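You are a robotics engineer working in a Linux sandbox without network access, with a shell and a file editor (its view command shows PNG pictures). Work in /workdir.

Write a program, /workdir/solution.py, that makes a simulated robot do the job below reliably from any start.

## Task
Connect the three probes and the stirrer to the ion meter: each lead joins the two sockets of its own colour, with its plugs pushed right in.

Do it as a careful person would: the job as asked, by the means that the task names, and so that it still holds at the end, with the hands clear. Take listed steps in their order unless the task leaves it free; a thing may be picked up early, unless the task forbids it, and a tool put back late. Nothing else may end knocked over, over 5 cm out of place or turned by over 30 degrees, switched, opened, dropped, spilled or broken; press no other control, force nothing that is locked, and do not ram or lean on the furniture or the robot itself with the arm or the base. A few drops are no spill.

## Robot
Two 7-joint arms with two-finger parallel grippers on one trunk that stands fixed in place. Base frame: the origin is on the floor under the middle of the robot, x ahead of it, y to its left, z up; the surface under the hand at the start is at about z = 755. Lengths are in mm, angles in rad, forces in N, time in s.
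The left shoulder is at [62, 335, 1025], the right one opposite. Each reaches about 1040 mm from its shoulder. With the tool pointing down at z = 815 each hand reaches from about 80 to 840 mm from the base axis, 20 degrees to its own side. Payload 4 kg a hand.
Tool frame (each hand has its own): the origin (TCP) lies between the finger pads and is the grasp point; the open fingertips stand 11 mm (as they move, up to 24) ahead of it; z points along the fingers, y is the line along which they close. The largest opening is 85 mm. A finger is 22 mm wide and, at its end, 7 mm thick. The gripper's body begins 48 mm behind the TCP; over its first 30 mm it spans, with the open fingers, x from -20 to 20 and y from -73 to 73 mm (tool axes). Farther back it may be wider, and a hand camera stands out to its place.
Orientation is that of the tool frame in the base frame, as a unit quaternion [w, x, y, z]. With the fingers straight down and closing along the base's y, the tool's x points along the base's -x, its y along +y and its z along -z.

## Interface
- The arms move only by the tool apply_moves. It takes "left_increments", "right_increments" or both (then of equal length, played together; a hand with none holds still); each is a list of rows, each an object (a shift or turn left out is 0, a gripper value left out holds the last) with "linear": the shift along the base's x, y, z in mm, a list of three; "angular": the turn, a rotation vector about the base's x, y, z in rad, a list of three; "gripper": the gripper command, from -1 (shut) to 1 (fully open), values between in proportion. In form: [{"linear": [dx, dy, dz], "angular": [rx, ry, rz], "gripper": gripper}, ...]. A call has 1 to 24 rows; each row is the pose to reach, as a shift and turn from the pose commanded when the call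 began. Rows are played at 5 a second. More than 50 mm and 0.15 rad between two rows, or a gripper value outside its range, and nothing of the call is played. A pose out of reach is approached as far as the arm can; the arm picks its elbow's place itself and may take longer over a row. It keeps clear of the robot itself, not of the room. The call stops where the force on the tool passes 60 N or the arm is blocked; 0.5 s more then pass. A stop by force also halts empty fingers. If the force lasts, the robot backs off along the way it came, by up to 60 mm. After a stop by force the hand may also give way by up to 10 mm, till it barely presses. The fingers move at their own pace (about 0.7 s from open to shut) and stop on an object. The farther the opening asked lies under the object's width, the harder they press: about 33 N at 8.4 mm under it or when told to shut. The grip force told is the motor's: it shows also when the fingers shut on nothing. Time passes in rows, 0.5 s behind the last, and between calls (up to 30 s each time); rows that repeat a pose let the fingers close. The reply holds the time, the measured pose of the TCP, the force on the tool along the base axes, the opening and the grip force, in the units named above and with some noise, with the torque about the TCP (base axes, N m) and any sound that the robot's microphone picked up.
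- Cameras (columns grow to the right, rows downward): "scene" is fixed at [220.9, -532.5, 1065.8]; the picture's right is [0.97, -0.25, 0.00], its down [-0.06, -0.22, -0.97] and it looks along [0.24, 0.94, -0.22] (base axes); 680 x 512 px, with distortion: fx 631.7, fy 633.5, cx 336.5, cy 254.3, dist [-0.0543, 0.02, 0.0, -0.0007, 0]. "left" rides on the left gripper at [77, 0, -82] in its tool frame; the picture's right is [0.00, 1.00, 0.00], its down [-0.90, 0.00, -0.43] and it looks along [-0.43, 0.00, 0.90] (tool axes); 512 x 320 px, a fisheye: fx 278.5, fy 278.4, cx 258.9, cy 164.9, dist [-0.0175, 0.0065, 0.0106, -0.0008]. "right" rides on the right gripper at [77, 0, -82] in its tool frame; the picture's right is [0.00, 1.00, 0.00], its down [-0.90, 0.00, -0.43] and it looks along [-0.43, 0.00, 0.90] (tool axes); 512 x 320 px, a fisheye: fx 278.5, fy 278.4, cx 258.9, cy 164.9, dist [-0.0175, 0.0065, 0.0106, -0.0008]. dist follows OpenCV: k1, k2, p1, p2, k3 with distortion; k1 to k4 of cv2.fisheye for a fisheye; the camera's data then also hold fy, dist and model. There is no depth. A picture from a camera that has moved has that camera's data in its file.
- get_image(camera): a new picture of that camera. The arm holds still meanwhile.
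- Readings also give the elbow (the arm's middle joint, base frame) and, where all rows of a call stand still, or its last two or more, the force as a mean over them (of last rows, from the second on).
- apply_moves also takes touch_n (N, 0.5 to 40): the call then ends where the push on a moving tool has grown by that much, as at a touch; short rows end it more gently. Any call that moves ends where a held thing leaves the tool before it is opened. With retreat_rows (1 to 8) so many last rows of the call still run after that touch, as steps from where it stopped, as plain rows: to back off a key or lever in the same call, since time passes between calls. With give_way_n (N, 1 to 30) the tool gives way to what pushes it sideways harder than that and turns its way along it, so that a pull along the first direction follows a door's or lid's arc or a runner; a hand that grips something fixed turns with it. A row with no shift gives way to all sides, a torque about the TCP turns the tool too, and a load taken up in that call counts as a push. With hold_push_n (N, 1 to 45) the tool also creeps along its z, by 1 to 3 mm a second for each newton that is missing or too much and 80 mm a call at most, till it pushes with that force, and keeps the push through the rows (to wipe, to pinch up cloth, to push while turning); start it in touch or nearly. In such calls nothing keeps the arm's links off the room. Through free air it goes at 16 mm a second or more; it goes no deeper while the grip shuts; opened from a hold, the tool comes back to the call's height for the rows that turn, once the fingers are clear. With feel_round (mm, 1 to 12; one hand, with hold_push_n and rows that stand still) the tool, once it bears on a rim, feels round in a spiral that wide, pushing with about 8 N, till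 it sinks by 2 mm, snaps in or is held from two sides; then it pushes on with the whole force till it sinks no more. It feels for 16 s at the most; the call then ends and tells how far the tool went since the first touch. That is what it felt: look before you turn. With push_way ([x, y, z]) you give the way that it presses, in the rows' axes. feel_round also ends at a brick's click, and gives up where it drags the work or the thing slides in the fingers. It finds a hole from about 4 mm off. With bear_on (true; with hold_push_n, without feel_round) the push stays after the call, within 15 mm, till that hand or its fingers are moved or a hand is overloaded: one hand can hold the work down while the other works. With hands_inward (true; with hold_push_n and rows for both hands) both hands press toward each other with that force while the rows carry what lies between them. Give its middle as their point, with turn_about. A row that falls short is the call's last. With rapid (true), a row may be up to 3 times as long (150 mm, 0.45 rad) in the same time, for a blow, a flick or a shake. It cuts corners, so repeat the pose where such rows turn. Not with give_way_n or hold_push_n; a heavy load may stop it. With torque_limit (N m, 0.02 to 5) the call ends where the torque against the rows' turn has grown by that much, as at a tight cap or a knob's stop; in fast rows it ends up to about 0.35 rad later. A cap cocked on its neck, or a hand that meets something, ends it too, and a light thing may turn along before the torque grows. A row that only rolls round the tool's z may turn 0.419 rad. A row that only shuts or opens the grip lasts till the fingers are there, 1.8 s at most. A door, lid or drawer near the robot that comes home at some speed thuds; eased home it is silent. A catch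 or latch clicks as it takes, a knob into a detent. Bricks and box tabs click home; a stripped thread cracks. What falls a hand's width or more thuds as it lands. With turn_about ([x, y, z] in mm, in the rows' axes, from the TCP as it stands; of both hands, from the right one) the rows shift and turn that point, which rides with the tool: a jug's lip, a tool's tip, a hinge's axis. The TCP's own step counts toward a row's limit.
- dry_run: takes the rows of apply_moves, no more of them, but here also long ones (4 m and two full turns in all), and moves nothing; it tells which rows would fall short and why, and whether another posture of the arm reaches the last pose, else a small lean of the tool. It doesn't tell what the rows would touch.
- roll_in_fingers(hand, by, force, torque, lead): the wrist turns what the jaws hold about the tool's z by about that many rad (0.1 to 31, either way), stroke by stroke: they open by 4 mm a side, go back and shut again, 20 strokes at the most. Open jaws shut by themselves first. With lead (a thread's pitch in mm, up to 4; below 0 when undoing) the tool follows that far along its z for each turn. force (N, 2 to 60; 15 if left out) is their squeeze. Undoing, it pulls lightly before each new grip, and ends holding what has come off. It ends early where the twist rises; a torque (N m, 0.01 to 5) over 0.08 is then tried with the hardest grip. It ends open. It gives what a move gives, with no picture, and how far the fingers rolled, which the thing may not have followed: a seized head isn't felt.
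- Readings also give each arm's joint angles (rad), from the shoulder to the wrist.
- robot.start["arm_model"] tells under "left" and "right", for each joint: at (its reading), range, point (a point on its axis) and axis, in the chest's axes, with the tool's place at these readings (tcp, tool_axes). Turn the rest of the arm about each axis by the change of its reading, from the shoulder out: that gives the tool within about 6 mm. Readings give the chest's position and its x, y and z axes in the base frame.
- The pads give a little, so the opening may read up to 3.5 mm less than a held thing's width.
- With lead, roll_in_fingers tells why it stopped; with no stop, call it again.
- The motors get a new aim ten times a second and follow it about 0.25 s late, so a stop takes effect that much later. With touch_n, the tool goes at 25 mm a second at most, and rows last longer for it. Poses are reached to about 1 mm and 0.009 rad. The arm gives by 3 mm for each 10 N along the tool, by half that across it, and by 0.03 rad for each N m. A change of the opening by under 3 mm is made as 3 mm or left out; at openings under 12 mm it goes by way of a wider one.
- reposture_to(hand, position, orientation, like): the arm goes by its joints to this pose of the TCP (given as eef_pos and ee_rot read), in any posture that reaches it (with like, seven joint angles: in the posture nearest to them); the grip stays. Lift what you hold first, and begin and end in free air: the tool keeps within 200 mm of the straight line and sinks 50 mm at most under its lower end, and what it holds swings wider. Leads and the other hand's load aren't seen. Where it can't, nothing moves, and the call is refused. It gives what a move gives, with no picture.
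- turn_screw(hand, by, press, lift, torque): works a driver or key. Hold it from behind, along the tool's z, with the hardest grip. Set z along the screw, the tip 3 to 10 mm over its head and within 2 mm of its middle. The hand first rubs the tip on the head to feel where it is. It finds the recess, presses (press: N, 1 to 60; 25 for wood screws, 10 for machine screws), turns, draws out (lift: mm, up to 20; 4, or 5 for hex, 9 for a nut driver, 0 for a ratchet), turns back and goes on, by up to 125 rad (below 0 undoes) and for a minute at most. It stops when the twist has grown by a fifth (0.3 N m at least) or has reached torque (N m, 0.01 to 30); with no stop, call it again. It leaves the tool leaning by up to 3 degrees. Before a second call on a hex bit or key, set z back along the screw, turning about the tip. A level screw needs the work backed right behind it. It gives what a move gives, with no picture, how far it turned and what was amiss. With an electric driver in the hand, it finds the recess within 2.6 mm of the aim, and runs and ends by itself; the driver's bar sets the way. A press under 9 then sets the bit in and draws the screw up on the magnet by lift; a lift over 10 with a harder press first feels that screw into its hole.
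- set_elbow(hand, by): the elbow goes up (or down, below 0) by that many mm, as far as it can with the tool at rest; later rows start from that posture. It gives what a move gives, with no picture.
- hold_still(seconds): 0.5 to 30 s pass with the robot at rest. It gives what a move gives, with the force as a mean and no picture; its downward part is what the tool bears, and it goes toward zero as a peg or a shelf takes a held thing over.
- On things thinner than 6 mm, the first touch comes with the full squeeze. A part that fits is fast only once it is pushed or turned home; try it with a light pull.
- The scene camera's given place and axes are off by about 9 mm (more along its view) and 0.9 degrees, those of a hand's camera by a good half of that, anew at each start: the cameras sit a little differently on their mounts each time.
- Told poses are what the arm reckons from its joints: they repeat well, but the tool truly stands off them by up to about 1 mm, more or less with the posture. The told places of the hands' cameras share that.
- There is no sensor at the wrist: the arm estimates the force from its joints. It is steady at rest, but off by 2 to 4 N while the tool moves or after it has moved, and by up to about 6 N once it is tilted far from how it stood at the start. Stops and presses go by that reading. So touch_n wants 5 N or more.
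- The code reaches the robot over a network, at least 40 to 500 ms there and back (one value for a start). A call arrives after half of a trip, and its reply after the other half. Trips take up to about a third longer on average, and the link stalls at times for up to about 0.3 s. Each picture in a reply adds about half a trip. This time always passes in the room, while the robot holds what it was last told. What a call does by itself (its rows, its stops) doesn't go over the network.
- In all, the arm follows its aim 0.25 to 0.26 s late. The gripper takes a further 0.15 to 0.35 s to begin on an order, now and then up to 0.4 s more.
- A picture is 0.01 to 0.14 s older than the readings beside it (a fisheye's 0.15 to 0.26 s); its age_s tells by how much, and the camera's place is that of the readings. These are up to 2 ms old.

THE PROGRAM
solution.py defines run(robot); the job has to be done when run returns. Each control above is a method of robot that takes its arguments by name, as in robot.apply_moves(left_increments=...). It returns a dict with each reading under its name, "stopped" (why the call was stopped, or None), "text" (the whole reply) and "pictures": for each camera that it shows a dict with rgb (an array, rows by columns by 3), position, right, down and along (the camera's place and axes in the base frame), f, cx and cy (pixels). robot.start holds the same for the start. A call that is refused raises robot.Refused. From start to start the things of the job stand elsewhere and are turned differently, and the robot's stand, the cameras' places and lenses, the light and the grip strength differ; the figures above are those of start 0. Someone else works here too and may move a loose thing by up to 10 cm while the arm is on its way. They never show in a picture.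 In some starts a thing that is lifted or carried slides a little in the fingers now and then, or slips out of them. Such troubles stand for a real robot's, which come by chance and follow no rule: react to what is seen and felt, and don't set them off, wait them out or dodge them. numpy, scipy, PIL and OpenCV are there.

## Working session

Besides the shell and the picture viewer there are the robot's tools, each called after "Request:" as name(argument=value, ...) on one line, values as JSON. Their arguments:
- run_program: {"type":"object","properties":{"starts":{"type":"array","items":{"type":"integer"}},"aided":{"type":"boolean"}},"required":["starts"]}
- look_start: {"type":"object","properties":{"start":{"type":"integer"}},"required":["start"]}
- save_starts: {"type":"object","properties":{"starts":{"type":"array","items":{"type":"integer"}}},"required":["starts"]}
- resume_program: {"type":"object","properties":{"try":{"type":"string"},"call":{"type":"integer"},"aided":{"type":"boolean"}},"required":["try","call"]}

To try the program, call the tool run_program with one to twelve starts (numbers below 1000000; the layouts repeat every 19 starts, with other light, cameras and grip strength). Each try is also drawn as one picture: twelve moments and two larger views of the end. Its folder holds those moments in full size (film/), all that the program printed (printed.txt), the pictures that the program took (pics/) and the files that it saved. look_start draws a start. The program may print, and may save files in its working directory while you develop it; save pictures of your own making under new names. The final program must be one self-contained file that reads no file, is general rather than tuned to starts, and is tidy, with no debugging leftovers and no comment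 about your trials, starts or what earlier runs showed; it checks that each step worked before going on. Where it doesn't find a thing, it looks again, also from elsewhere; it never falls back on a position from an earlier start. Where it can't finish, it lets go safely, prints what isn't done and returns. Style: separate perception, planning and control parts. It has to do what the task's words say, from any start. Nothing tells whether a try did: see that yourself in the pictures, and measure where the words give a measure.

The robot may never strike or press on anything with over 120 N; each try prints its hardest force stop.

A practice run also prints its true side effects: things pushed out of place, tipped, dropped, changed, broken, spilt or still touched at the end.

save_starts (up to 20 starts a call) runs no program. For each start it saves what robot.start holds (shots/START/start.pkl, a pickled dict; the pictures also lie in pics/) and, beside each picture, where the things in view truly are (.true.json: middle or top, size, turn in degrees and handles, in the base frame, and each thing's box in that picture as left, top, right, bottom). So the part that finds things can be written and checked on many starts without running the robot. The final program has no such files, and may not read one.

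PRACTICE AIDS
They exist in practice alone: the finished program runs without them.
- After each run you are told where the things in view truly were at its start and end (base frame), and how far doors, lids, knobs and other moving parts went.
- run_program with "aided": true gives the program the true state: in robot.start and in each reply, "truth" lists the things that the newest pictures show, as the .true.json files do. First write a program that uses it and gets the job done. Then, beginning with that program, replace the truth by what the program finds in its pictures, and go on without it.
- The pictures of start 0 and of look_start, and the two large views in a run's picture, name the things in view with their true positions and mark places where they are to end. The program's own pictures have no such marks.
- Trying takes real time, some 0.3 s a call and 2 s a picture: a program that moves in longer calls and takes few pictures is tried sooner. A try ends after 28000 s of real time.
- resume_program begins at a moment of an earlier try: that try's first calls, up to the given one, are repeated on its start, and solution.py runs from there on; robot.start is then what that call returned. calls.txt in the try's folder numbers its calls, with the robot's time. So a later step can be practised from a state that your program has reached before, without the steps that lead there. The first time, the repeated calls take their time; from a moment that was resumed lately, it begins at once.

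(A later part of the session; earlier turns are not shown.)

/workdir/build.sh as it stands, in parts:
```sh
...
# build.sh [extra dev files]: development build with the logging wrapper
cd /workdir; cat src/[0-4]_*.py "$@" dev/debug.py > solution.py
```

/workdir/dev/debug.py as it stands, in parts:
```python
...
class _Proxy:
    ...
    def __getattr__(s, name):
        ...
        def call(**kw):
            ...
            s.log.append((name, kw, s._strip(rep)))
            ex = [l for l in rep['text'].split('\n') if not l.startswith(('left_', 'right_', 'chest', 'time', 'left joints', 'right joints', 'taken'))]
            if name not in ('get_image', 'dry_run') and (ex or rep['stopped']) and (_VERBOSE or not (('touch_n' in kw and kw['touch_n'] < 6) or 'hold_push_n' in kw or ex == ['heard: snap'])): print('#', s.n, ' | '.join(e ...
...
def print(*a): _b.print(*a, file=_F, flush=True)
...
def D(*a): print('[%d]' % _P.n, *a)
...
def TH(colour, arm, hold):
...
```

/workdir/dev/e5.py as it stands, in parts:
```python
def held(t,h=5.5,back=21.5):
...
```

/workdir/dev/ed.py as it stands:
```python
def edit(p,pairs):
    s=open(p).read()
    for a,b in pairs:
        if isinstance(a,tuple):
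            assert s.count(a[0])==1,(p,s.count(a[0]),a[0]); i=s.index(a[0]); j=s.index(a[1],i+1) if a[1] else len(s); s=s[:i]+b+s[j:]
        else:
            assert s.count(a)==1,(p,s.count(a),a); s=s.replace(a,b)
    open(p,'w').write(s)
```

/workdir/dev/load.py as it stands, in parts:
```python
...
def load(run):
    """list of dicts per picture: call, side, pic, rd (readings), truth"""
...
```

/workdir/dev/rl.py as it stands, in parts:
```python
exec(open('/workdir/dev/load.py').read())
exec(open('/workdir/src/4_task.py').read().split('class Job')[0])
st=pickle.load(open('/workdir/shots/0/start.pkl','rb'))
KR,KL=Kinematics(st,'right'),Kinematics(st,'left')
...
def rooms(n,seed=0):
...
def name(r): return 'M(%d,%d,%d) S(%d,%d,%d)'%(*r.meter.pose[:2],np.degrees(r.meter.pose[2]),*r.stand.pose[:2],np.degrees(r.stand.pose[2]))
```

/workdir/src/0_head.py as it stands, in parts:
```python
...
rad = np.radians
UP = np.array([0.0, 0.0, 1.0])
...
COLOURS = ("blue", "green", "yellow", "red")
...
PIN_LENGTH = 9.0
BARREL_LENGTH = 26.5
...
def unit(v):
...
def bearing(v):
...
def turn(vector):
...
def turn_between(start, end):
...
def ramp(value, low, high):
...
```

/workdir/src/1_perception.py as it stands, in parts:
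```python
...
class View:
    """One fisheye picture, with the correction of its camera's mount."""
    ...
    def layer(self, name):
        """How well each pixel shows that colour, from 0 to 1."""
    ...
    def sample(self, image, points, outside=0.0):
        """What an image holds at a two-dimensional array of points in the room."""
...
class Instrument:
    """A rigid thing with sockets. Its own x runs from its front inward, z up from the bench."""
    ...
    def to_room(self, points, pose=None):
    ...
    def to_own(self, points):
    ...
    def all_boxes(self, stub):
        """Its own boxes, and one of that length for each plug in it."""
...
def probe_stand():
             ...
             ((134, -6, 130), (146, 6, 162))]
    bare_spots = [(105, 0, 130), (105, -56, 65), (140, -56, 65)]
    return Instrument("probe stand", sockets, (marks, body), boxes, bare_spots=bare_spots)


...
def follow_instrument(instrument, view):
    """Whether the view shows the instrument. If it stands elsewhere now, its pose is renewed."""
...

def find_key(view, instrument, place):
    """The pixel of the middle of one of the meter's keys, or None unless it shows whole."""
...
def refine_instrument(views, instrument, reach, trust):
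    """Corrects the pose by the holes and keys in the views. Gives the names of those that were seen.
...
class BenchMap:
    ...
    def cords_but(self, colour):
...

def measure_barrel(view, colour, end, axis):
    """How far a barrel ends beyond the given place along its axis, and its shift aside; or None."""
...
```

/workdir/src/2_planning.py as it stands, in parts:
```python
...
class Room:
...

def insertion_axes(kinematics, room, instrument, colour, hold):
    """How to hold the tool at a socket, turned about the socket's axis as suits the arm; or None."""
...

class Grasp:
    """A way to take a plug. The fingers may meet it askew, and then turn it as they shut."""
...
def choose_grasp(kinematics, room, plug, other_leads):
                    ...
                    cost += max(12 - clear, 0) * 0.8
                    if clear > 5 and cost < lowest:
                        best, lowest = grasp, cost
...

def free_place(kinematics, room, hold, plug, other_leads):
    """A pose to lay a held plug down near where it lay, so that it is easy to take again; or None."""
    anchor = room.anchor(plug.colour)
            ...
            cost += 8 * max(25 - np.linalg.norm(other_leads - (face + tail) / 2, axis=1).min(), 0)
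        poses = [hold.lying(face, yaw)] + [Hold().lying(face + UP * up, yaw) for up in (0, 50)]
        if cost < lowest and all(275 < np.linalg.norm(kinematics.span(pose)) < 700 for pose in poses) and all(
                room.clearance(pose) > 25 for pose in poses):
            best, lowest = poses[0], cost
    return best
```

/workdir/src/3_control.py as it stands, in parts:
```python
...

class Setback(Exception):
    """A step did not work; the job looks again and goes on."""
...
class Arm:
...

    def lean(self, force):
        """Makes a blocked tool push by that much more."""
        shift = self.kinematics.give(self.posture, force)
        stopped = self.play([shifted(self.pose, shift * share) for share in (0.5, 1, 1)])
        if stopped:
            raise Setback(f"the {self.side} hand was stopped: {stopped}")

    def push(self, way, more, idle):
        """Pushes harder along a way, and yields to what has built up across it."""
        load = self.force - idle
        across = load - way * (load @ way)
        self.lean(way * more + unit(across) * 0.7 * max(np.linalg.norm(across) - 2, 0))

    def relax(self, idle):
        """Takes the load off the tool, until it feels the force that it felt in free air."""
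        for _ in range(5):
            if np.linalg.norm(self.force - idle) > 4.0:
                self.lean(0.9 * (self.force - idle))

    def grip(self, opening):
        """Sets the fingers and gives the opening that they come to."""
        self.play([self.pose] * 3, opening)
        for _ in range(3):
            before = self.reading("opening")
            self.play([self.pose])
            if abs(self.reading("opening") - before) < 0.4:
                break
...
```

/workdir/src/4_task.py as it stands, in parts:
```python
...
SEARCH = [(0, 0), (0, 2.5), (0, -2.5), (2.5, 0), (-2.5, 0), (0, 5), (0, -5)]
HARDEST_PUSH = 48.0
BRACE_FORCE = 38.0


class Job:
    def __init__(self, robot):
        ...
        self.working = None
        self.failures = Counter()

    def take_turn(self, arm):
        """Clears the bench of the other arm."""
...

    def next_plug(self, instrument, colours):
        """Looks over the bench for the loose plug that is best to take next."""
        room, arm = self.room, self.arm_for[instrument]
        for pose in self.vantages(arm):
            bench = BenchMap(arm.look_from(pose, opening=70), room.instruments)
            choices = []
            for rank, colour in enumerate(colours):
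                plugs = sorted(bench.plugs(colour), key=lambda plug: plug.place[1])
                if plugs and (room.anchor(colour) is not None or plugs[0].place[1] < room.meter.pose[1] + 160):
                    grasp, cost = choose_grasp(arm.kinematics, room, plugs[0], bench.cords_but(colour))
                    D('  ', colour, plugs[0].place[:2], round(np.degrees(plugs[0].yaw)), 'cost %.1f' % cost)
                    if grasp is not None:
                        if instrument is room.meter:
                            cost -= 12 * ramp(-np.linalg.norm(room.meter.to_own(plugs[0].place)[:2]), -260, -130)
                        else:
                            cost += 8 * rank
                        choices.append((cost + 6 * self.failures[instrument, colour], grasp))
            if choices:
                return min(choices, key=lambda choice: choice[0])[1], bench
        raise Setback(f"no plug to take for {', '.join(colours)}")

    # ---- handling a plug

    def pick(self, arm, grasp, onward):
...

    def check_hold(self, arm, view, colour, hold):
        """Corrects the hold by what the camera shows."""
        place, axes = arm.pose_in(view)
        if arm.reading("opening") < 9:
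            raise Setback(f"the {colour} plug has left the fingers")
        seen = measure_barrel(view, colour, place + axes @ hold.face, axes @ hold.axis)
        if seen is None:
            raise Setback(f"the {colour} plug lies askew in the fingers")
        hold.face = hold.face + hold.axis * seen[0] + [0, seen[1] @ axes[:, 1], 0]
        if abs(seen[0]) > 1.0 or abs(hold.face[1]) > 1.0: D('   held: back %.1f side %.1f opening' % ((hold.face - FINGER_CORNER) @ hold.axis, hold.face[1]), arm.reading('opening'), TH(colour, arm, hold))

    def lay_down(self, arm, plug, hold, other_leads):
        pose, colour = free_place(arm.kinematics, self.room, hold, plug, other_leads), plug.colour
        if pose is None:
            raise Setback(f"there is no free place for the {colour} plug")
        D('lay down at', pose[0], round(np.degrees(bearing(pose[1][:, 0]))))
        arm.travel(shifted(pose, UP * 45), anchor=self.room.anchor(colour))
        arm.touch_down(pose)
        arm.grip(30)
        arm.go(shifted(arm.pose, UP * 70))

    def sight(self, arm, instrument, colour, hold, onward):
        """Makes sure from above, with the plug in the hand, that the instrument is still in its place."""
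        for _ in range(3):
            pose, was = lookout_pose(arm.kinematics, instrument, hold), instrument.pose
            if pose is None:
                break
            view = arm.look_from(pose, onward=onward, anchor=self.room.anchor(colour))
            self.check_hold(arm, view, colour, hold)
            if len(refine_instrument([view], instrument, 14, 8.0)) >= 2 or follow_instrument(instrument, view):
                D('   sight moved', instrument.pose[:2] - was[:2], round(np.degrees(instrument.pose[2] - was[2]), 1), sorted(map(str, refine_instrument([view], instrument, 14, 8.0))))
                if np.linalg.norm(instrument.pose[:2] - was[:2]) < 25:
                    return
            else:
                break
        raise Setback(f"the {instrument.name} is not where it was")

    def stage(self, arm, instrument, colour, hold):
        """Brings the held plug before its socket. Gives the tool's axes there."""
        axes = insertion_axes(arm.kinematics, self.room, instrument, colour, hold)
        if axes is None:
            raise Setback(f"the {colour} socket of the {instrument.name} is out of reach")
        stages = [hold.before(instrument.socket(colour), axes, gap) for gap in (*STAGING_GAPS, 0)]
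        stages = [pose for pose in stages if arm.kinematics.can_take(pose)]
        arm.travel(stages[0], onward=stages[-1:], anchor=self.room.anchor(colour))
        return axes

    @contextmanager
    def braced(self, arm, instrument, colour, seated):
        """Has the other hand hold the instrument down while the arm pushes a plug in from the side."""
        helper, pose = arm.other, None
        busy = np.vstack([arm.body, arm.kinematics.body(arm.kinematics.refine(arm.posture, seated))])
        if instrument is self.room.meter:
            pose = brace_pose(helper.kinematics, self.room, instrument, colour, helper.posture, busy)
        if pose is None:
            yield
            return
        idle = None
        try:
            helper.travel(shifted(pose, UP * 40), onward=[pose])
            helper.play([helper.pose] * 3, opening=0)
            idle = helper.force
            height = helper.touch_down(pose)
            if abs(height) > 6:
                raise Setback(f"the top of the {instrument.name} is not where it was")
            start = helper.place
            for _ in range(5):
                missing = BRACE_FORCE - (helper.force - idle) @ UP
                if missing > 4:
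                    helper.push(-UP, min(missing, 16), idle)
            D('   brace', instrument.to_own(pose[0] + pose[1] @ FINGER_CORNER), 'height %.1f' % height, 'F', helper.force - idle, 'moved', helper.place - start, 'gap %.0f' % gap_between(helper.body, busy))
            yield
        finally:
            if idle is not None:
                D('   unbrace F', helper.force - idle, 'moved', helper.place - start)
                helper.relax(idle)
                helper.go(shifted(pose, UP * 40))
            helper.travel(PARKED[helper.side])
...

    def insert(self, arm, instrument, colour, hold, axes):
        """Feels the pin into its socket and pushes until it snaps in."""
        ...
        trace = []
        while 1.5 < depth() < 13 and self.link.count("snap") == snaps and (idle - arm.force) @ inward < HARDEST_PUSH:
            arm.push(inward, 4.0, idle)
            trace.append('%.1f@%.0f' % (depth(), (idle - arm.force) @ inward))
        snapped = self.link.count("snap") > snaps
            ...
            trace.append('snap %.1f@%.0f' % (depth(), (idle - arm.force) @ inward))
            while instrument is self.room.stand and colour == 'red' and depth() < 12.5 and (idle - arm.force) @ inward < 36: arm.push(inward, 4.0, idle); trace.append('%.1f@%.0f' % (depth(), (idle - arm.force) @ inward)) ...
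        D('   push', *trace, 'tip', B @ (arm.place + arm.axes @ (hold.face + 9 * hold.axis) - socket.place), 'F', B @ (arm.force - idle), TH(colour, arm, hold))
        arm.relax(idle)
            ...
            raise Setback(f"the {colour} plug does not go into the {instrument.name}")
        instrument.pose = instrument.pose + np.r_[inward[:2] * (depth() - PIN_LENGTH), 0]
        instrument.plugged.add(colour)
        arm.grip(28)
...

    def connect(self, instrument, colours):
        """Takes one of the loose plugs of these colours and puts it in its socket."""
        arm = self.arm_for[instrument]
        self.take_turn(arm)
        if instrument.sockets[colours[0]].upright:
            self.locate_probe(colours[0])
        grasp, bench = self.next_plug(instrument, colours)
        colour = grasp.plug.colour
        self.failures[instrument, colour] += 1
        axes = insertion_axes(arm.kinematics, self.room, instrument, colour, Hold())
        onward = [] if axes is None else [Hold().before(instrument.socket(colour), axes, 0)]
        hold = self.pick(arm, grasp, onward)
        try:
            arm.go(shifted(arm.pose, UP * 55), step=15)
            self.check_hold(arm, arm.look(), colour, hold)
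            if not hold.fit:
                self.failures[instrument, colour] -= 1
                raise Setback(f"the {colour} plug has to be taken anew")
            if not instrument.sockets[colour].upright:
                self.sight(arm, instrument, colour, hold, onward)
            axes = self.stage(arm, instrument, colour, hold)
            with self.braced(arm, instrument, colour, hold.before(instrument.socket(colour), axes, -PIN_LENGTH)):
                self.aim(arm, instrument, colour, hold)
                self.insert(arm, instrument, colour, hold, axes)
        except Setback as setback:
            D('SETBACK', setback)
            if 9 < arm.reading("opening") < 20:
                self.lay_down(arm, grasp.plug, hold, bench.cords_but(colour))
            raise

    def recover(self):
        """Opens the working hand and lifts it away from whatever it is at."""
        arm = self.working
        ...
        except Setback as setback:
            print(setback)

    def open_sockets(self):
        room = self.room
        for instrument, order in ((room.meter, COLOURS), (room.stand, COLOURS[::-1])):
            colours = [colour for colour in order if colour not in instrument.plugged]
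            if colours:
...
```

View /workdir/v/m.png

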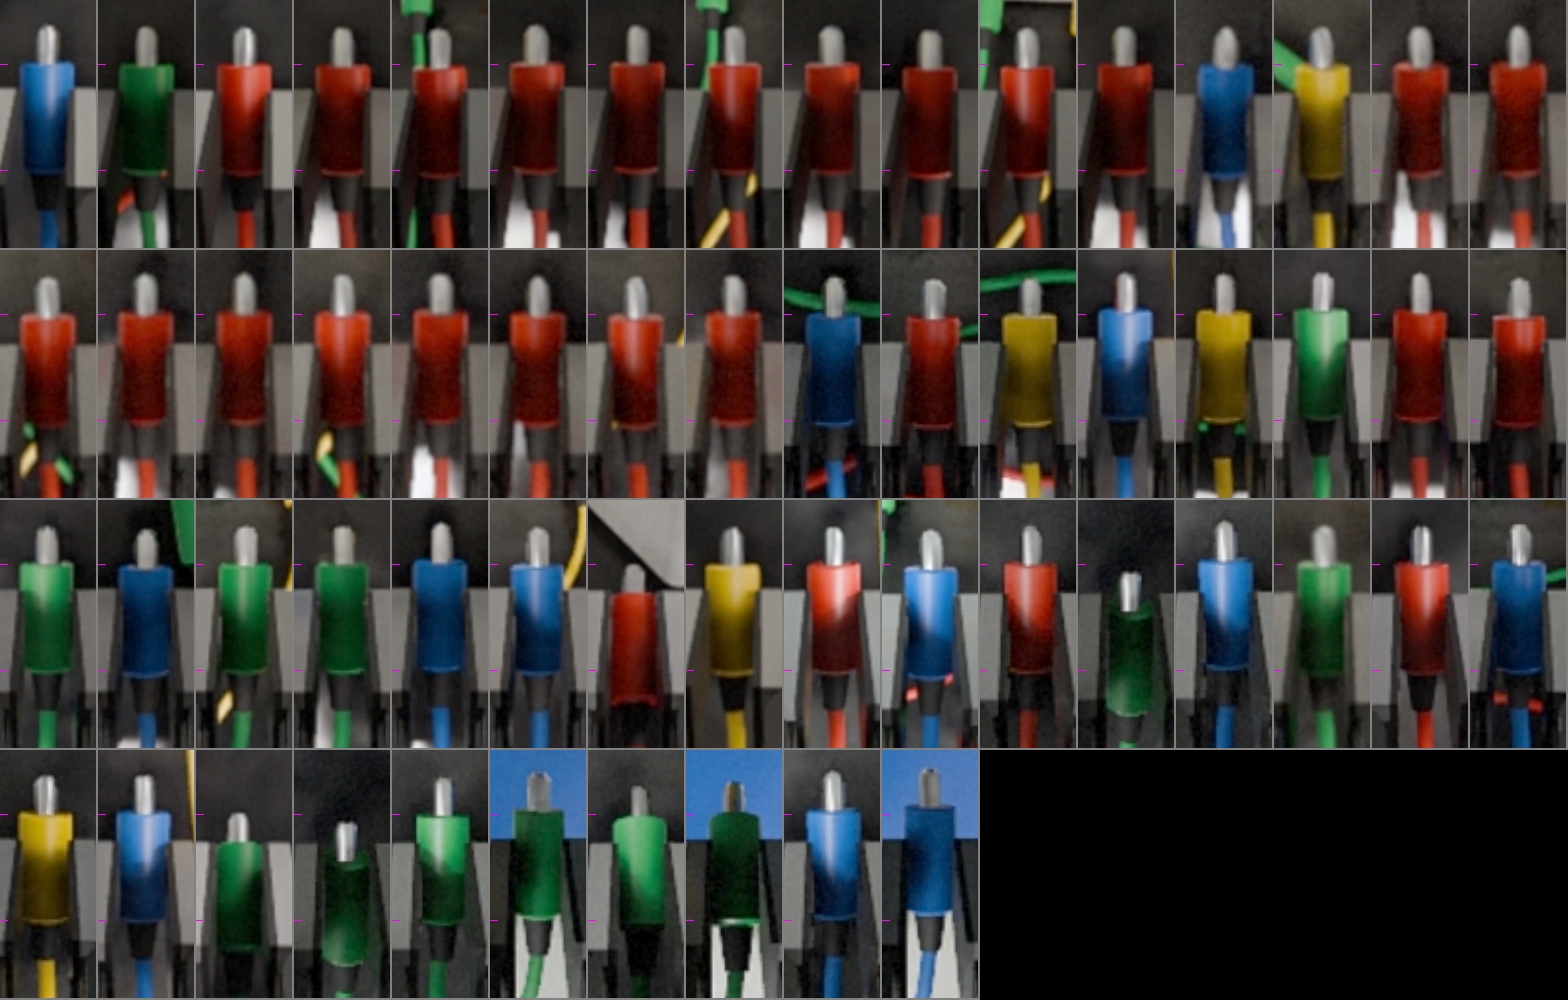

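```bash
cd /workdir && python - <<'E'
exec(open('/workdir/dev/ed.py').read())
p='/workdir/src/1_perception.py'; s=open(p).read()
s=s[:s.index('def measure_barrel')]+'''def measure_barrel(view, colour, face, axis):
    """How far a barrel's face lies beyond the given place along its axis; or None if it is not there.

    Only the plug's own middle line counts, so the colour of what is behind it does not matter.
    """
    step = 0.25
    along, side = np.arange(-56, 26, step), np.arange(-1.5, 1.6, step)
    strip = face + along[:, None, None] * axis + side[:, None] * unit(np.cross(face - view.place, axis))
    chroma, value = (view.sample(layer, strip).mean(axis=1) for layer in (view.chroma(colour), view.layer("value")))
    coloured = ramp(chroma / (value + 0.08), 0.1, 0.3)
    sleeve, barrel, pin = (np.ones(int(length / step)) for length in (7, BARREL_LENGTH, 6))
    match = np.correlate(coloured, np.r_[-sleeve, barrel, -pin]) / len(barrel)
    best = np.flatnonzero(match > match.max() - 0.006)
    return along[len(sleeve) + len(barrel)] + best.mean() * step if match.max() > 0.6 else None


def barrel_shift(view, colour, face, axis):
    """How far aside of the given line the front of a barrel shows, or None if its outline is unclear."""
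    step = 0.25
    across = unit(np.cross(face - view.place, axis))
    along, side = np.arange(-4.5, -1.2, step), np.arange(-10, 10 + step / 2, step)
    band = np.median(view.sample(view.chroma(colour), face + along[:, None, None] * axis + side[:, None] * across), axis=0)
    covered = np.clip(band / (np.median(band[np.abs(side) < 6]) + 1e-3) * 4 - 0.6, 0, 1)
    return covered @ side / covered.sum() * across if 11 < covered.sum() * step < 17.5 else None
'''
open(p,'w').write(s)
E
cat > dev/t17.py <<'E'
exec(open('/workdir/dev/load.py').read())
H=pickle.load(open('/tmp/held.pkl','rb')); h0=Hold(); E=[]
for h in H:
    v=View(h['pic'],h['mount']); end=h['place']+h['axes']@h0.face; axis=h['axes']@h0.axis
    a=measure_barrel(v,h['colour'],end,axis); t=(h['true']-h0.face)@h0.axis+14
    s=None if a is None else barrel_shift(v,h['colour'],end+axis*a,axis)
    if a is None or abs(a-t)>1.6 or s is None or abs(s@h['axes'][:,1])>1.5: print(h['run'],h['call'],h['colour'],a,round(t,1),None if s is None else round(s@h['axes'][:,1],1),h['tilt'])
    if a is not None: E.append((h['run'],a-t))
for r in sorted({e[0] for e in E}):
    e=np.array([x[1] for x in E if x[0]==r]); print(r,len(e),round(e.mean(),2),round(e.std(),2))
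E
python dev/t17.py
```

```text
016_start0 86 blue -0.875 0.8 0.3 90
016_start0 165 yellow 0.25 2.2 0.1 107
016_start0 226 red -0.875 0.8 0.5 107
016_start0 268 red -1.25 0.4 0.1 90
016_start0 362 red -1.75 -0.1 -0.0 107
016_start0 410 red -0.75 0.9 -0.1 90
016_start0 413 red -0.875 0.8 0.1 107
016_start0 457 red -0.5 1.2 -0.3 90
016_start0 558 red -0.5 1.2 -0.1 107
016_start0 610 red -0.75 0.9 0.3 107
016_start0 658 red -1.0 0.7 -0.2 107
016_start0 693 red -0.25 1.5 0.2 107
016_start0 696 red -0.125 1.5 0.0 90
016_start0 750 red -1.875 -0.1 -0.2 90
016_start0 852 red -1.25 0.7 -0.2 90
016_start0 952 red -1.0 0.7 -0.0 107
016_start10 92 blue -1.0 1.7 0.7 90
016_start10 96 blue -1.5 2.1 0.2 107
016_start10 99 blue -1.625 2.0 0.5 90
016_start10 144 green -0.625 1.8 0.8 90
016_start10 148 green -1.375 2.1 0.3 107
016_start10 151 green -0.875 2.3 0.4 90
016_start10 197 yellow -1.5 0.6 0.7 90
016_start10 201 yellow -1.5 1.7 0.3 107
016_start10 204 yellow -1.625 1.3 0.4 90
016_start10 237 red -0.25 1.7 0.5 90
016_start10 241 red -0.375 2.1 -0.2 107
016_start10 245 red -0.5 2.1 -0.3 91
016_start10 284 red -1.125 1.3 0.1 90
016_start10 287 red -1.625 1.4 0.1 107
016_start10 291 red -1.25 2.0 -0.1 90
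016_start10 331 red -1.375 1.4 0.1 90
016_start10 334 red -1.125 1.2 -0.0 107
016_start10 338 red -0.875 1.5 0.0 90
016_start10 380 red -0.25 2.9 -0.0 90
016_start10 383 red -0.5 2.7 0.2 107
016_start10 387 red -0.25 2.4 0.0 90
016_start10 431 red -1.25 1.8 0.4 90
016_start10 434 red -1.625 1.8 -0.1 106
016_start10 438 red -1.0 1.9 -0.3 90
016_start10 484 red -0.5 2.7 0.1 90
016_start10 488 red -0.625 2.5 0.0 107
016_start10 492 red -0.25 2.1 -0.3 90
016_start10 535 red -0.625 2.2 -0.1 90
016_start10 538 red -0.5 2.5 -0.1 107
016_start10 542 red -0.5 1.9 0.0 90
016_start10 586 red -0.625 2.6 0.0 90
016_start10 589 red -0.75 2.6 0.3 107
016_start10 593 red -0.375 2.8 -0.0 90
016_start10 635 red -1.0 2.0 -0.0 90
016_start10 638 red -1.0 2.0 -0.0 107
016_start10 642 red -0.625 1.6 -0.2 90
016_start10 685 red -0.75 1.6 -0.2 90
016_start10 688 red -1.0 1.5 0.0 107
016_start10 692 red -0.25 1.9 -0.4 90
016_start10 736 red -0.625 2.0 0.1 90
016_start10 739 red -1.125 1.8 -0.4 107
016_start10 743 red -0.75 2.0 -0.3 90
016_start10 788 red -0.25 3.1 0.0 90
016_start10 791 red -0.5 2.1 0.2 107
016_start10 795 red 0.0 2.3 0.0 90
016_start10 840 red -0.75 2.1 -0.2 90
016_start10 843 red -0.75 1.7 -0.1 107
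016_start10 847 red -1.0 2.1 -0.4 90
016_start10 892 red -0.625 1.7 -0.5 90
016_start10 896 red -1.0 2.5 -0.5 107
016_start10 900 red -0.625 1.7 -0.7 90
016_start10 945 red -1.5 1.7 -0.1 90
016_start10 949 red -1.625 1.4 -0.2 107
016_start10 953 red -1.375 1.8 -0.6 90
016_start10 998 red -0.625 1.7 0.2 90
016_start10 1002 red -1.0 1.8 -0.2 107
016_start10 1006 red -0.375 1.9 -0.3 90
016_start10 1050 red -0.75 1.8 -0.4 90
016_start10 1053 red -1.125 1.8 -0.6 106
016_start10 1056 red -0.75 2.0 -0.2 90
016_start17 84 blue -1.25 1.7 0.3 111
016_start17 87 blue -1.375 1.5 0.2 94
016_start17 128 yellow -1.125 1.1 -0.4 90
016_start17 132 yellow -1.625 1.4 0.3 107
016_start17 135 yellow -1.5 0.4 0.3 90
016_start17 185 red -1.875 0.8 0.5 107
016_start17 188 red -1.375 1.2 0.3 90
016_start17 222 yellow -0.875 1.6 0.5 88
016_start17 225 yellow -1.0 1.5 0.5 105
016_start17 228 yellow -0.875 1.5 0.3 89
016_start17 265 yellow -1.125 0.9 0.2 89
016_start17 268 yellow -1.125 1.4 0.3 106
016_start17 271 yellow -1.125 1.3 0.3 89
016_start17 311 yellow -9.125 -6.8 0.6 85
016_start17 335 yellow -8.125 -6.2 0.5 87
016_start3 88 blue -0.5 1.2 0.3 107
016_start3 132 yellow -0.5 1.4 0.0 107
016_start3 135 yellow -0.25 1.4 -0.2 90
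016_start3 174 red -0.5 1.4 -0.0 108
016_start3 178 red -0.25 1.6 -0.1 91
016_start3 286 red -0.125 1.8 -0.1 90
016_start3 325 red -0.25 1.4 -0.2 88
016_start3 378 red -1.625 -0.0 0.3 104
016_start3 382 red -1.375 0.7 -0.0 88
016_start3 432 red -0.5 1.5 -0.1 88
016_start3 477 green -0.75 1.5 -0.6 89
016_start3 481 green -0.75 1.4 -0.1 105
016_start3 484 green -0.75 1.1 -0.1 89
016_start3 525 blue -1.625 0.7 -0.4 90
016_start3 529 blue -1.625 0.8 -0.1 107
016_start3 577 blue -1.25 0.6 -0.0 90
016_start3 581 blue -1.5 0.2 0.0 107
016_start3 626 green -1.0 1.1 -0.3 88
016_start3 630 green -0.75 1.5 0.1 105
016_start3 633 green -1.0 0.8 -0.2 88
016_start3 678 blue -1.0 1.1 -0.3 90
016_start3 682 blue -0.75 1.4 -0.7 107
016_start3 686 blue -1.125 0.7 -0.1 90
016_start3 732 green -0.75 1.3 -0.2 89
016_start3 736 green -0.875 0.8 -0.2 105
016_start3 739 green -0.75 1.2 0.1 89
016_start3 786 blue -0.875 1.8 -0.3 90
016_start3 790 blue -0.375 1.5 0.0 107
016_start3 842 green -0.625 1.6 -0.3 104
016_start3 846 green -0.25 1.6 -0.5 88
016_start3 905 blue -1.5 0.3 -0.3 90
016_start3 955 green -0.875 1.2 -0.1 103
016_start3 959 green -0.875 1.0 -0.2 87
017_start0 172 yellow -1.125 0.7 -0.3 90
017_start0 176 yellow -1.25 0.9 0.1 107
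017_start1 86 green -2.125 1.0 -0.1 107
017_start1 99 green -1.75 0.4 -0.3 90
017_start1 141 red -1.625 1.0 0.1 107
017_start1 156 red -1.5 0.6 -0.2 90
017_start1 218 blue -2.25 0.7 0.1 107
017_start1 235 blue -1.75 0.8 -0.3 90
017_start1 278 yellow -2.75 0.7 -0.1 106
017_start1 292 yellow -2.375 0.5 0.1 90
017_start1 380 yellow -1.0 1.4 1.2 90
017_start1 417 green -11.625 -8.5 1.4 90
017_start1 444 green -1.125 1.0 0.6 90
017_start1 450 green 0.125 1.7 -0.1 1
017_start1 526 blue 0.25 2.2 0.2 90
017_start1 533 blue 1.25 2.5 None 1
017_start10 91 blue -0.625 1.8 0.8 90
017_start10 95 blue -1.375 2.1 0.3 107
017_start10 134 green -0.875 1.4 1.2 90
017_start10 138 green -1.125 2.0 0.5 107
017_start10 181 yellow -0.25 1.9 1.0 90
017_start10 185 yellow -0.75 2.1 0.2 107
017_start14 84 red -1.25 1.0 0.7 90
017_start14 88 red -1.75 0.3 0.2 107
017_start14 131 red -0.75 1.6 0.6 90
017_start14 135 red -0.75 2.0 0.3 107
017_start14 173 yellow -0.625 1.4 0.7 90
017_start14 177 yellow -0.875 1.5 0.2 107
017_start17 82 blue -0.75 1.7 -0.0 110
017_start17 96 blue -0.625 1.2 -0.1 93
017_start17 135 red -0.875 0.9 0.1 107
017_start17 199 yellow -0.625 1.1 -0.2 90
017_start3 91 red -1.125 1.3 0.1 107
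017_start3 171 red 0.0 1.7 -0.6 90
017_start3 175 red 0.0 1.8 0.2 107
017_start3 249 green -1.375 0.7 -0.2 90
017_start3 253 green -1.25 1.2 -0.0 107
016_start0 58 -1.37 0.35
016_start10 60 -2.82 0.42
016_start17 17 -2.34 0.44
016_start3 56 -1.62 0.57
017_start0 6 -1.47 0.4
017_start1 25 -1.79 0.95
017_start10 6 -2.7 0.48
017_start14 6 -2.3 0.24
017_start17 9 -1.47 0.63
017_start3 10 -1.51 0.67
```

```bash
cd /workdir && python - <<'E'
exec(open('/workdir/dev/ed.py').read())
edit('src/1_perception.py',[
('for length in (7, BARREL_LENGTH, 6))','for length in (7, BARREL_LENGTH + 1.5, 6))'),
('''    bare_spots = [(105, 0, 130), (105, -56, 65), (140, -56, 65)]
    return Instrument("probe stand", sockets, (marks, body), boxes, bare_spots=bare_spots)''',
'''    return Instrument("probe stand", sockets, (marks, body), boxes, bare_spots=[(105, 0, 130), (125, 45, 65)])'''),
('''def find_key(''','''def shows_probe(view, socket, colour):
    """Whether a view from the side has a probe's coloured cap where it is expected."""
    return view.sample(view.layer(colour), socket.place + np.outer([6, 12, 18], socket.inward)[None]).mean() > 0.6


def find_key('''),
])
edit('src/2_planning.py',[
(('def insertion_axes(','class Grasp:'),'''def insertion_attitudes(kinematics, room, instrument, colour, hold):
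    """The tool's axes at a socket for each turn about the socket's axis that will do, with costs, best first."""
    socket, facing = instrument.socket(colour), instrument.pose[2]
    if socket.upright:
        toward = np.clip(rad(-25), facing - rad(25), facing)
        liked = attitude(toward + np.pi, np.pi / 2 - hold.tilt, toward)
    else:
        liked = attitude(facing, hold.tilt)
    found = []
    for roll in range(-56, 57, 7):
        axes = turn(socket.inward * rad(roll)) @ liked
        poses = [hold.before(socket, axes, gap) for gap in (STAGING_GAPS[-1], 0, -PIN_LENGTH)]
        spans = [np.linalg.norm(kinematics.span(pose)) for pose in poses]
        if kinematics.can_take(*poses) and min(room.clearance(pose) for pose in poses) > 0.5:
            found.append((abs(roll) / 10 + max(max(spans) - 670, 0) / 15 + max(272 - min(spans), 0) / 8, axes))
    return sorted(found, key=lambda choice: choice[0])


def lookout_pose(kinematics, instrument, hold):
    """A pose that keeps a held plug above an instrument's height and shows the instrument past it."""
    height = max(high[2] for _, high in instrument.all_boxes(stub=BARREL_LENGTH))
    for tilt, back, side in ((42, 70, 0), (42, 70, -50), (34, 50, 0), (25, 25, 0), (15, 0, 0), (45, 90, -90)):
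        face = instrument.to_room((-back, side, height + 45))
        pose = hold.pose(face, attitude(instrument.pose[2] - np.arctan(side / 130), rad(tilt)))
        if kinematics.can_take(pose):
            return pose
    return None


def brace_pose(kinematics, room, instrument, colour, posture, other_arm):
    """Where the shut fingers of the free hand can bear on an instrument's top, and its cost; or (None, inf)."""
    choices = []
    for spot in instrument.bare_spots:
        contact = instrument.to_room(spot)
        for tilt in (20, 30, 40, 50, 60):
            for swing in range(-75, 76, 15):
                axes = attitude(bearing(contact - kinematics.shoulder) + rad(swing), rad(tilt))
                pose = contact - axes @ FINGER_CORNER, axes
                span = np.linalg.norm(kinematics.span(pose))
                if 280 < span < 712:
                    cost = abs(spot[1] - instrument.sockets[colour].place[1]) / 14 + tilt / 30 + max(span - 670, 0) / 20
                    choices.append((cost + max(80 - gap_between(hand_balls(pose), other_arm), 0) / 10, cost, pose))
    best, lowest = None, np.inf
    for least, cost, pose in sorted(choices, key=lambda choice: choice[0]):
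        if least < lowest and room.clearance(shifted(pose, UP * 15), opening=0) > 11:
            goal = kinematics.choose(posture, [pose, shifted(pose, UP * 40)], room, other_arm)
            gap = -np.inf if goal is None else room.elbow_room(kinematics.body(goal), other_arm)
            cost += max(80 - gap, 0) / 10
            if gap > 35 and cost < lowest:
                best, lowest = pose, cost
    return best, lowest


def plan_insertion(arm, room, instrument, colour, hold):
    """The tool's axes at a socket, and where the other hand is to brace the instrument. Either may be None."""
    socket, helper = instrument.socket(colour), arm.other
    best, lowest = (None, None), np.inf
    for cost, axes in insertion_attitudes(arm.kinematics, room, instrument, colour, hold):
        if socket.upright:
            return axes, None
        if cost + 1.5 < lowest:
            poses = [hold.before(socket, axes, gap) for gap in (STAGING_GAPS[-1], -PIN_LENGTH)]
            posture = arm.kinematics.choose(arm.posture, poses, room, helper.body)
            busy = np.vstack([arm.kinematics.body(arm.kinematics.refine(posture, pose)) for pose in poses])
            brace, extra = brace_pose(helper.kinematics, room, instrument, colour, helper.posture, busy)
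            if cost + min(extra, 30) < lowest:
                best, lowest = (axes, brace), cost + min(extra, 30)
    return best


'''),
('''                    if clear > 5 and cost < lowest:''','''                    if clear > 5 and cost < lowest and kinematics.can_take(grasp.pose, above):'''),
('''def free_place(kinematics, room, hold, plug, other_leads):
    """A pose to lay a held plug down near where it lay, so that it is easy to take again; or None."""''',
'''def free_place(carrier, taker, room, hold, plug, other_leads):
    """A pose for one arm to lay a held plug down near where it lay, where an arm takes it easily; or None."""'''),
('''        poses = [hold.lying(face, yaw)] + [Hold().lying(face + UP * up, yaw) for up in (0, 50)]
        if cost < lowest and all(275 < np.linalg.norm(kinematics.span(pose)) < 700 for pose in poses) and all(
                room.clearance(pose) > 25 for pose in poses):
            best, lowest = poses[0], cost
''','''        visits = [(kinematics, held.lying(face + UP * up, yaw))
                  for kinematics, held in ((carrier, hold), (taker, Hold())) for up in (0, 50)]
        if (cost < lowest and all(270 < np.linalg.norm(kinematics.span(pose)) < 700 for kinematics, pose in visits)
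                and all(room.clearance(pose) > 22 and kinematics.can_take(pose) for kinematics, pose in visits)):
            best, lowest = visits[0][1], cost
'''),
])
edit('src/3_control.py',[
(('    def lean(self, force):','    def grip(self'),'''    def lean(self, force):
        """Makes a blocked tool push by that much more."""
        shift = self.kinematics.give(self.posture, force)
        self.play([shifted(self.pose, shift * share) for share in (0.5, 1, 1)])

    def press(self, way, force, **options):
        """Has the arm itself build up a push along a way."""
        creep = unit(self.kinematics.give(self.posture, way))
        self.play([self.pose] * 14, hold_push_n=float(force * (creep @ way)), push_way=creep.tolist(), **options)

    def push(self, way, more, idle):
        """Pushes harder along a way, and yields to what has built up across it."""
        load = self.force - idle
        wanted, across = more - load @ way, load - way * (load @ way)
        if np.linalg.norm(self.kinematics.give(self.posture, way * wanted)) > LONGEST_LEAD:
            self.press(way, min(wanted + more, HARDEST_PUSH))
        else:
            self.lean(way * more + unit(across) * 0.7 * max(np.linalg.norm(across) - 2, 0))

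    def relax(self, idle):
        """Takes the load off the tool, until it feels the force that it felt in free air."""
        for _ in range(5):
            if np.linalg.norm(self.force - idle) > 4.0:
                self.lean(0.9 * (self.force - idle))

'''),
('''class Setback(Exception):''','''HARDEST_PUSH = 45.0
LONGEST_LEAD = 28.0  # an arm whose aim lies much farther ahead of its tool stops as blocked


class Setback(Exception):'''),
])
edit('src/4_task.py',[
('''HARDEST_PUSH = 48.0
BRACE_FORCE = 38.0
''',''),
('''        self.failures = Counter()

''','''        self.attempts = Counter()

    def inserter(self, instrument, colour):
        """The right hand serves the level sockets, which leaves the left one room to brace."""
        return self.left if instrument.sockets[colour].upright else self.right

'''),
(('    def next_plug(','    # ---- handling a plug'),'''    def next_plug(self, instrument, colours):
        """Looks over the bench for the loose plug that is best to take next, and the arm to take it."""
        room, looker = self.room, self.arm_for[instrument]
        for pose in self.vantages(looker):
            bench = BenchMap(looker.look_from(pose, opening=70), room.instruments)
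            choices = []
            for rank, colour in enumerate(colours):
                plugs = sorted(bench.plugs(colour), key=lambda plug: plug.place[1])
                if not plugs or room.anchor(colour) is None and plugs[0].place[1] > room.meter.pose[1] + 160:
                    continue
                delay = 8 * rank if instrument is room.stand else -urgency(instrument, plugs[0])
                inserter = self.inserter(instrument, colour)
                for arm in (inserter, inserter.other):
                    grasp, cost = choose_grasp(arm.kinematics, room, plugs[0], bench.cords_but(colour))
                    if grasp is not None:
                        cost += 4 * (arm is not inserter) + 6 * self.attempts[arm, instrument, colour]
                        D('  ', colour, arm.side, plugs[0].place[:2], round(np.degrees(plugs[0].yaw)), 'cost %.1f %+.1f' % (cost, delay)) if cost > 0.5 and (arm is inserter or colour == 'red') else None
                        choices.append((cost + delay, arm, grasp))
            if choices:
                return *min(choices, key=lambda choice: choice[0])[1:], bench
        raise Setback(f"no plug to take for {', '.join(colours)}")

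'''),
(('    def check_hold(','    def stage('),'''    def check_hold(self, arm, view, colour, hold):
        """Corrects the hold by what the camera shows."""
        place, axes = arm.pose_in(view)
        if arm.reading("opening") < 9:
            raise Setback(f"the {colour} plug has left the fingers")
        slid = measure_barrel(view, colour, place + axes @ hold.face, axes @ hold.axis)
        if slid is None:
            raise Setback(f"the {colour} plug lies askew in the fingers")
        hold.face = hold.face + hold.axis * slid
        aside = barrel_shift(view, colour, place + axes @ hold.face, axes @ hold.axis)
        if aside is not None:
            hold.face[1] = np.clip(hold.face[1] + aside @ axes[:, 1], -1.5, 1.5)
        if abs(slid) > 1.5: D('   held: back %.1f side %.1f opening' % ((hold.face - FINGER_CORNER) @ hold.axis, hold.face[1]), arm.reading('opening'), TH(colour, arm, hold))

    def lay_down(self, arm, taker, plug, hold, other_leads):
        pose, colour = free_place(arm.kinematics, taker.kinematics, self.room, hold, plug, other_leads), plug.colour
        if pose is None:
            pose = hold.lying(plug.face, plug.yaw)
        D('lay down at', pose[0], round(np.degrees(bearing(pose[1][:, 0]))))
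        arm.travel(shifted(pose, UP * 45), anchor=self.room.anchor(colour))
        arm.touch_down(pose)
        arm.grip(30)
        arm.go(shifted(arm.pose, UP * 70))

    def sight(self, arm, instrument, colour, hold, onward):
        """Makes sure from above, with the plug in the hand, that the instrument is still in its place."""
        for _ in range(3):
            pose, was = lookout_pose(arm.kinematics, instrument, hold), instrument.pose
            if pose is None:
                return
            view = arm.look_from(pose, onward=onward, anchor=self.room.anchor(colour))
            self.check_hold(arm, view, colour, hold)
            if len(refine_instrument([view], instrument, 14, 8.0)) < 2 and not follow_instrument(instrument, view):
                break
            if np.linalg.norm(instrument.pose[:2] - was[:2]) > 2: D('   sight moved', instrument.pose[:2] - was[:2], round(np.degrees(instrument.pose[2] - was[2]), 1))
            if np.linalg.norm(instrument.pose[:2] - was[:2]) < 25:
                return
        raise Setback(f"the {instrument.name} is not where it was")

'''),
(('    def stage(','    def insert('),'''    def stage(self, arm, instrument, colour, hold):
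        """Brings the held plug before its socket. Gives the tool's axes there and the place to brace."""
        axes, brace = plan_insertion(arm, self.room, instrument, colour, hold)
        if axes is None:
            raise Setback(f"the {colour} socket of the {instrument.name} is out of reach")
        stages = [hold.before(instrument.socket(colour), axes, gap) for gap in (*STAGING_GAPS, 0)]
        stages = [pose for pose in stages if arm.kinematics.can_take(pose)]
        arm.travel(stages[0], onward=stages[-1:], anchor=self.room.anchor(colour))
        return axes, brace

    @contextmanager
    def braced(self, helper, instrument, pose):
        """Has a hand hold the instrument down, if it has a pose for that."""
        if pose is None:
            yield
            return
        idle = None
        try:
            helper.travel(shifted(pose, UP * 40), onward=[pose])
            helper.play([helper.pose] * 3, opening=0)
            idle = helper.force
            if abs(helper.touch_down(pose)) > 7:
                raise Setback(f"the top of the {instrument.name} is not where it was")
            helper.press(-UP, HARDEST_PUSH, bear_on=True)
            D('   brace', instrument.to_own(helper.place + helper.axes @ FINGER_CORNER), 'F', helper.force - idle, 'gap %.0f' % gap_between(helper.body, helper.other.body))
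            yield
        finally:
            if idle is not None:
                if (helper.force - idle)[2] < 36: D('   unbrace F', helper.force - idle)
                helper.relax(idle)
                helper.go(shifted(pose, UP * 40))
            helper.travel(PARKED[helper.side])

    def aim(self, arm, instrument, colour, hold):
        """Looks at the held plug and at its socket together."""
        socket = instrument.socket(colour)
        arm.play([arm.pose])
        view = arm.look()
        self.check_hold(arm, view, colour, hold)
        if not hold.fit:
            raise Setback(f"the {colour} plug has slid in the fingers")
        seen = colour in refine_instrument([view], instrument, 6, 1.0 if socket.upright else 2.0)
        if np.linalg.norm(instrument.socket(colour).place - socket.place) > 1.2: D('   aim', seen, 'moved', instrument.socket(colour).place - socket.place)
        if not (seen or socket.upright and shows_probe(view, socket, colour)):
            raise Setback(f"the {colour} socket of the {instrument.name} is not where it was")

'''),
('''        while 1.5 < depth() < 13 and self.link.count("snap") == snaps and (idle - arm.force) @ inward < HARDEST_PUSH:
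            arm.push(inward, 4.0, idle)
''','''        for _ in range(18):
            if self.link.count("snap") > snaps or not 1.5 < depth() < 15 or (idle - arm.force) @ inward > HARDEST_PUSH:
                break
            arm.push(inward, 4.0, idle)
'''),
('''            while instrument is self.room.stand and colour == 'red' and depth() < 12.5 and (idle - arm.force) @ inward < 36: arm.push(inward, 4.0, idle); trace.append('%.1f@%.0f' % (depth(), (idle - arm.force) @ inward))  # D(
''',''),
('''        instrument.pose = instrument.pose + np.r_[inward[:2] * (depth() - PIN_LENGTH), 0]
''','''        instrument.pose = instrument.pose + np.r_[inward[:2] * max(depth() - PIN_LENGTH - 1, 0), 0]
'''),
(('    def connect(','    def recover('),'''    def connect(self, instrument, colours):
        """Takes one of the loose plugs of these colours and puts it in its socket, or where that is easier."""
        self.take_turn(self.arm_for[instrument])
        if instrument.sockets[colours[0]].upright:
            self.locate_probe(colours[0])
        arm, grasp, bench = self.next_plug(instrument, colours)
        colour, inserter = grasp.plug.colour, self.inserter(instrument, grasp.plug.colour)
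        self.take_turn(arm)
        self.attempts[arm, instrument, colour] += 1
        attitudes = insertion_attitudes(arm.kinematics, self.room, instrument, colour, Hold()) if arm is inserter else []
        onward = [Hold().before(instrument.socket(colour), axes, 0) for _, axes in attitudes[:1]]
        hold = self.pick(arm, grasp, onward)
        try:
            arm.go(shifted(arm.pose, UP * 55), step=15)
            self.check_hold(arm, arm.look(), colour, hold)
            if arm is inserter and hold.fit:
                self.plug_in(arm, instrument, colour, hold, onward)
            elif arm is inserter:
                self.attempts[arm, instrument, colour] -= 0.8
        finally:
            if 9 < arm.reading("opening") < 20:
                self.lay_down(arm, inserter, grasp.plug, hold, bench.cords_but(colour))

    def plug_in(self, arm, instrument, colour, hold, onward):
        if not instrument.sockets[colour].upright:
            self.sight(arm, instrument, colour, hold, onward)
        axes, brace = self.stage(arm, instrument, colour, hold)
        with self.braced(arm.other, instrument, brace):
            self.aim(arm, instrument, colour, hold)
            self.insert(arm, instrument, colour, hold, axes)

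'''),
('''                print(setback)
                self.recover()
                if 'anew' not in str(setback): self.failures['all'] += 1  # D(
                if self.failures['all'] >= 3: break  # D(
''','''                print(setback)
                if setback.__context__: D('  after:', setback.__context__)
                self.recover()
                self.attempts['all'] += 1  # D(
                if self.attempts['all'] >= 3: break  # D(
'''),
])
s=open('src/2_planning.py').read()
s=s.replace('''def free_place(''','''def urgency(instrument, plug):
    """How much a plug ought to go first, since other plugs in the instrument will get in the hand's way."""
    stubs = [instrument.socket(c) for c in instrument.sockets if c != plug.colour and c not in instrument.plugged]
    nearest = min((np.linalg.norm(s.place - s.inward * 30 - plug.place) for s in stubs), default=np.inf)
    return 25 * ramp(-nearest, -170, -70)


def free_place(''')
open('src/2_planning.py','w').write(s)
edit('dev/debug.py',[("'right joints', 'taken'))","'right joints', 'taken', 'stops so far'))")])
E
./build.sh; cat > dev/t18.py <<'E'
exec(open('/workdir/dev/rl.py').read())
class A:
    def __init__(s,K,q): s.kinematics=K; s.posture=q; s.body=K.body(q)
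R,L=A(KR,qR),A(KL,qL); R.other=L; L.other=R
for room in rooms(int(sys.argv[1])):
    t=time.time(); out=[]
    for ins,c in [(room.meter,c) for c in ('blue','red')]+[(room.stand,c) for c in COLOURS[::-1]]:
        room.meter.plugged=set(COLOURS)-({c} if ins is room.meter else set())
        arm=L if ins.sockets[c].upright else R
        ax,b=plan_insertion(arm,room,ins,c,Hold()); s=ins.socket(c)
        if ax is None: out.append(c[0]+':NONE'); continue
        txt=c[0]
        if not s.upright:
            roll=np.degrees(turn_between(attitude(ins.pose[2],GRIP_TILT),ax)@s.inward); txt+='%d'%round(roll)
            if lookout_pose(KR,ins,Hold()) is None: txt+=' NOLOOK'
            if b is None: txt+=' NOBRACE'
            else:
                g=KR.choose(qR,[Hold().before(s,ax,35),Hold().before(s,ax,0)],room,L.body); gb=KL.choose(qL,[shifted(b,UP*40),b],room,KR.body(g))
                w=next(safe_ways(KL,room,qL,gb,KR.body(g)),None)
                txt+=' y%d g%d%s'%(round(ins.to_own(b[0]+b[1]@FINGER_CORNER)[1]),gap_between(KL.body(gb),KR.body(g)),'' if w else ' NOWAY')
        out.append(txt); ins.plugged.add(c)
    print(name(room),' | '.join(out),'t',round(time.time()-t),flush=True)
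E
timeout 560 python dev/t18.py 20
```

```text
M(628,160,-12) S(586,388,7) b21 y69 g108 | r14 y-69 g106 | r28 y0 g122 | y | g | b t 2
M(499,124,-7) S(511,345,-2) b7 y69 g109 | r0 y-69 g116 | r28 y0 g119 | y | g | b t 2
M(692,89,-5) S(690,281,32) b35 y69 g111 | r7 y-69 g86 | r0 y0 g91 | y | g | b t 2
M(529,44,14) S(497,283,14) b0 y69 g123 | r0 y-69 g118 | r21 y0 g119 | y | g | b t 2
M(587,98,-23) S(580,310,0) b14 y69 g73 | r28 y-69 g115 | r21 y0 g113 | y | g | b t 3
M(600,62,-8) S(646,260,2) b0 y69 g78 | r0 y-69 g99 | r7 y0 g93 | y | g | b t 2
M(647,91,-11) S(704,341,-29) b7 y69 g86 | r0 y-69 g83 | r42 y0 g107 | y | g | b t 2
M(526,138,8) S(550,425,9) b0 y69 g114 | r0 y-69 g122 | r28 y0 g121 | y | g | b t 1
M(565,26,7) S(583,278,12) b0 y69 g118 | r0 y-69 g117 | r21 y0 g119 | y | g | b t 2
M(591,100,0) S(579,291,24) b0 y69 g93 | r7 y-69 g109 | r7 y0 g106 | y | g | b t 2
M(640,54,-8) S(626,262,-6) b0 y69 g82 | r21 y-69 g104 | r28 y0 g121 | y | g | b t 3
M(591,12,14) S(560,282,-16) b0 y69 g124 | r-14 y-69 g115 | r28 y0 g117 | y | g | b t 2
M(648,26,21) S(612,309,-3) b0 y69 g113 | r-14 y-69 g103 | r28 y0 g121 | y | g | b t 2
M(589,24,22) S(569,323,-2) b0 y69 g123 | r-14 y-69 g122 | r28 y0 g121 | y | g | b t 2
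M(543,69,11) S(534,364,13) b0 y69 g119 | r-7 y-69 g117 | r28 y0 g121 | y | g | b t 1
M(651,117,-24) S(601,305,23) b21 y69 g93 | r35 y-69 g127 | r21 y0 g119 | y | g | b t 3
M(678,115,-24) S(642,302,16) b35 y69 g111 | r42 y-69 g115 | r21 y0 g119 | y | g | b t 3
M(644,172,-7) S(602,374,-4) b21 y69 g108 | r0 y-69 g87 | r28 y0 g116 | y | g | b t 2
M(561,82,-13) S(577,354,-24) b0 y69 g55 | r0 y-69 g100 | r35 y0 g90 | y | g | b t 2
M(537,80,-10) S(547,287,-5) b14 y69 g113 | r0 y-69 g115 | r28 y0 g121 | y | g | b t 3
M(595,56,-4) S(595,278,21) b0 y69 g91 | r0 y-69 g105 | r14 y0 g111 | y | g | b t 2
M(583,97,0) S(563,336,30) b0 y69 g112 | r0 y-69 g106 | r14 y0 g111 | y | g | b t 2
M(644,46,0) S(598,342,-9) b7 y69 g104 | r14 y-69 g104 | r35 y0 g126 | y | g | b t 2
M(604,139,8) S(646,379,13) b0 y69 g100 | r7 y-69 g114 | r:NONE | y | g | b t 1
M(624,57,-15) S(648,296,1) b35 y69 g126 | r0 y-69 g87 | r21 y0 g115 | y | g | b t 4
M(576,127,13) S(558,368,30) b0 y69 g119 | r0 y-69 g114 | r7 y0 g105 | y | g | b t 1
```

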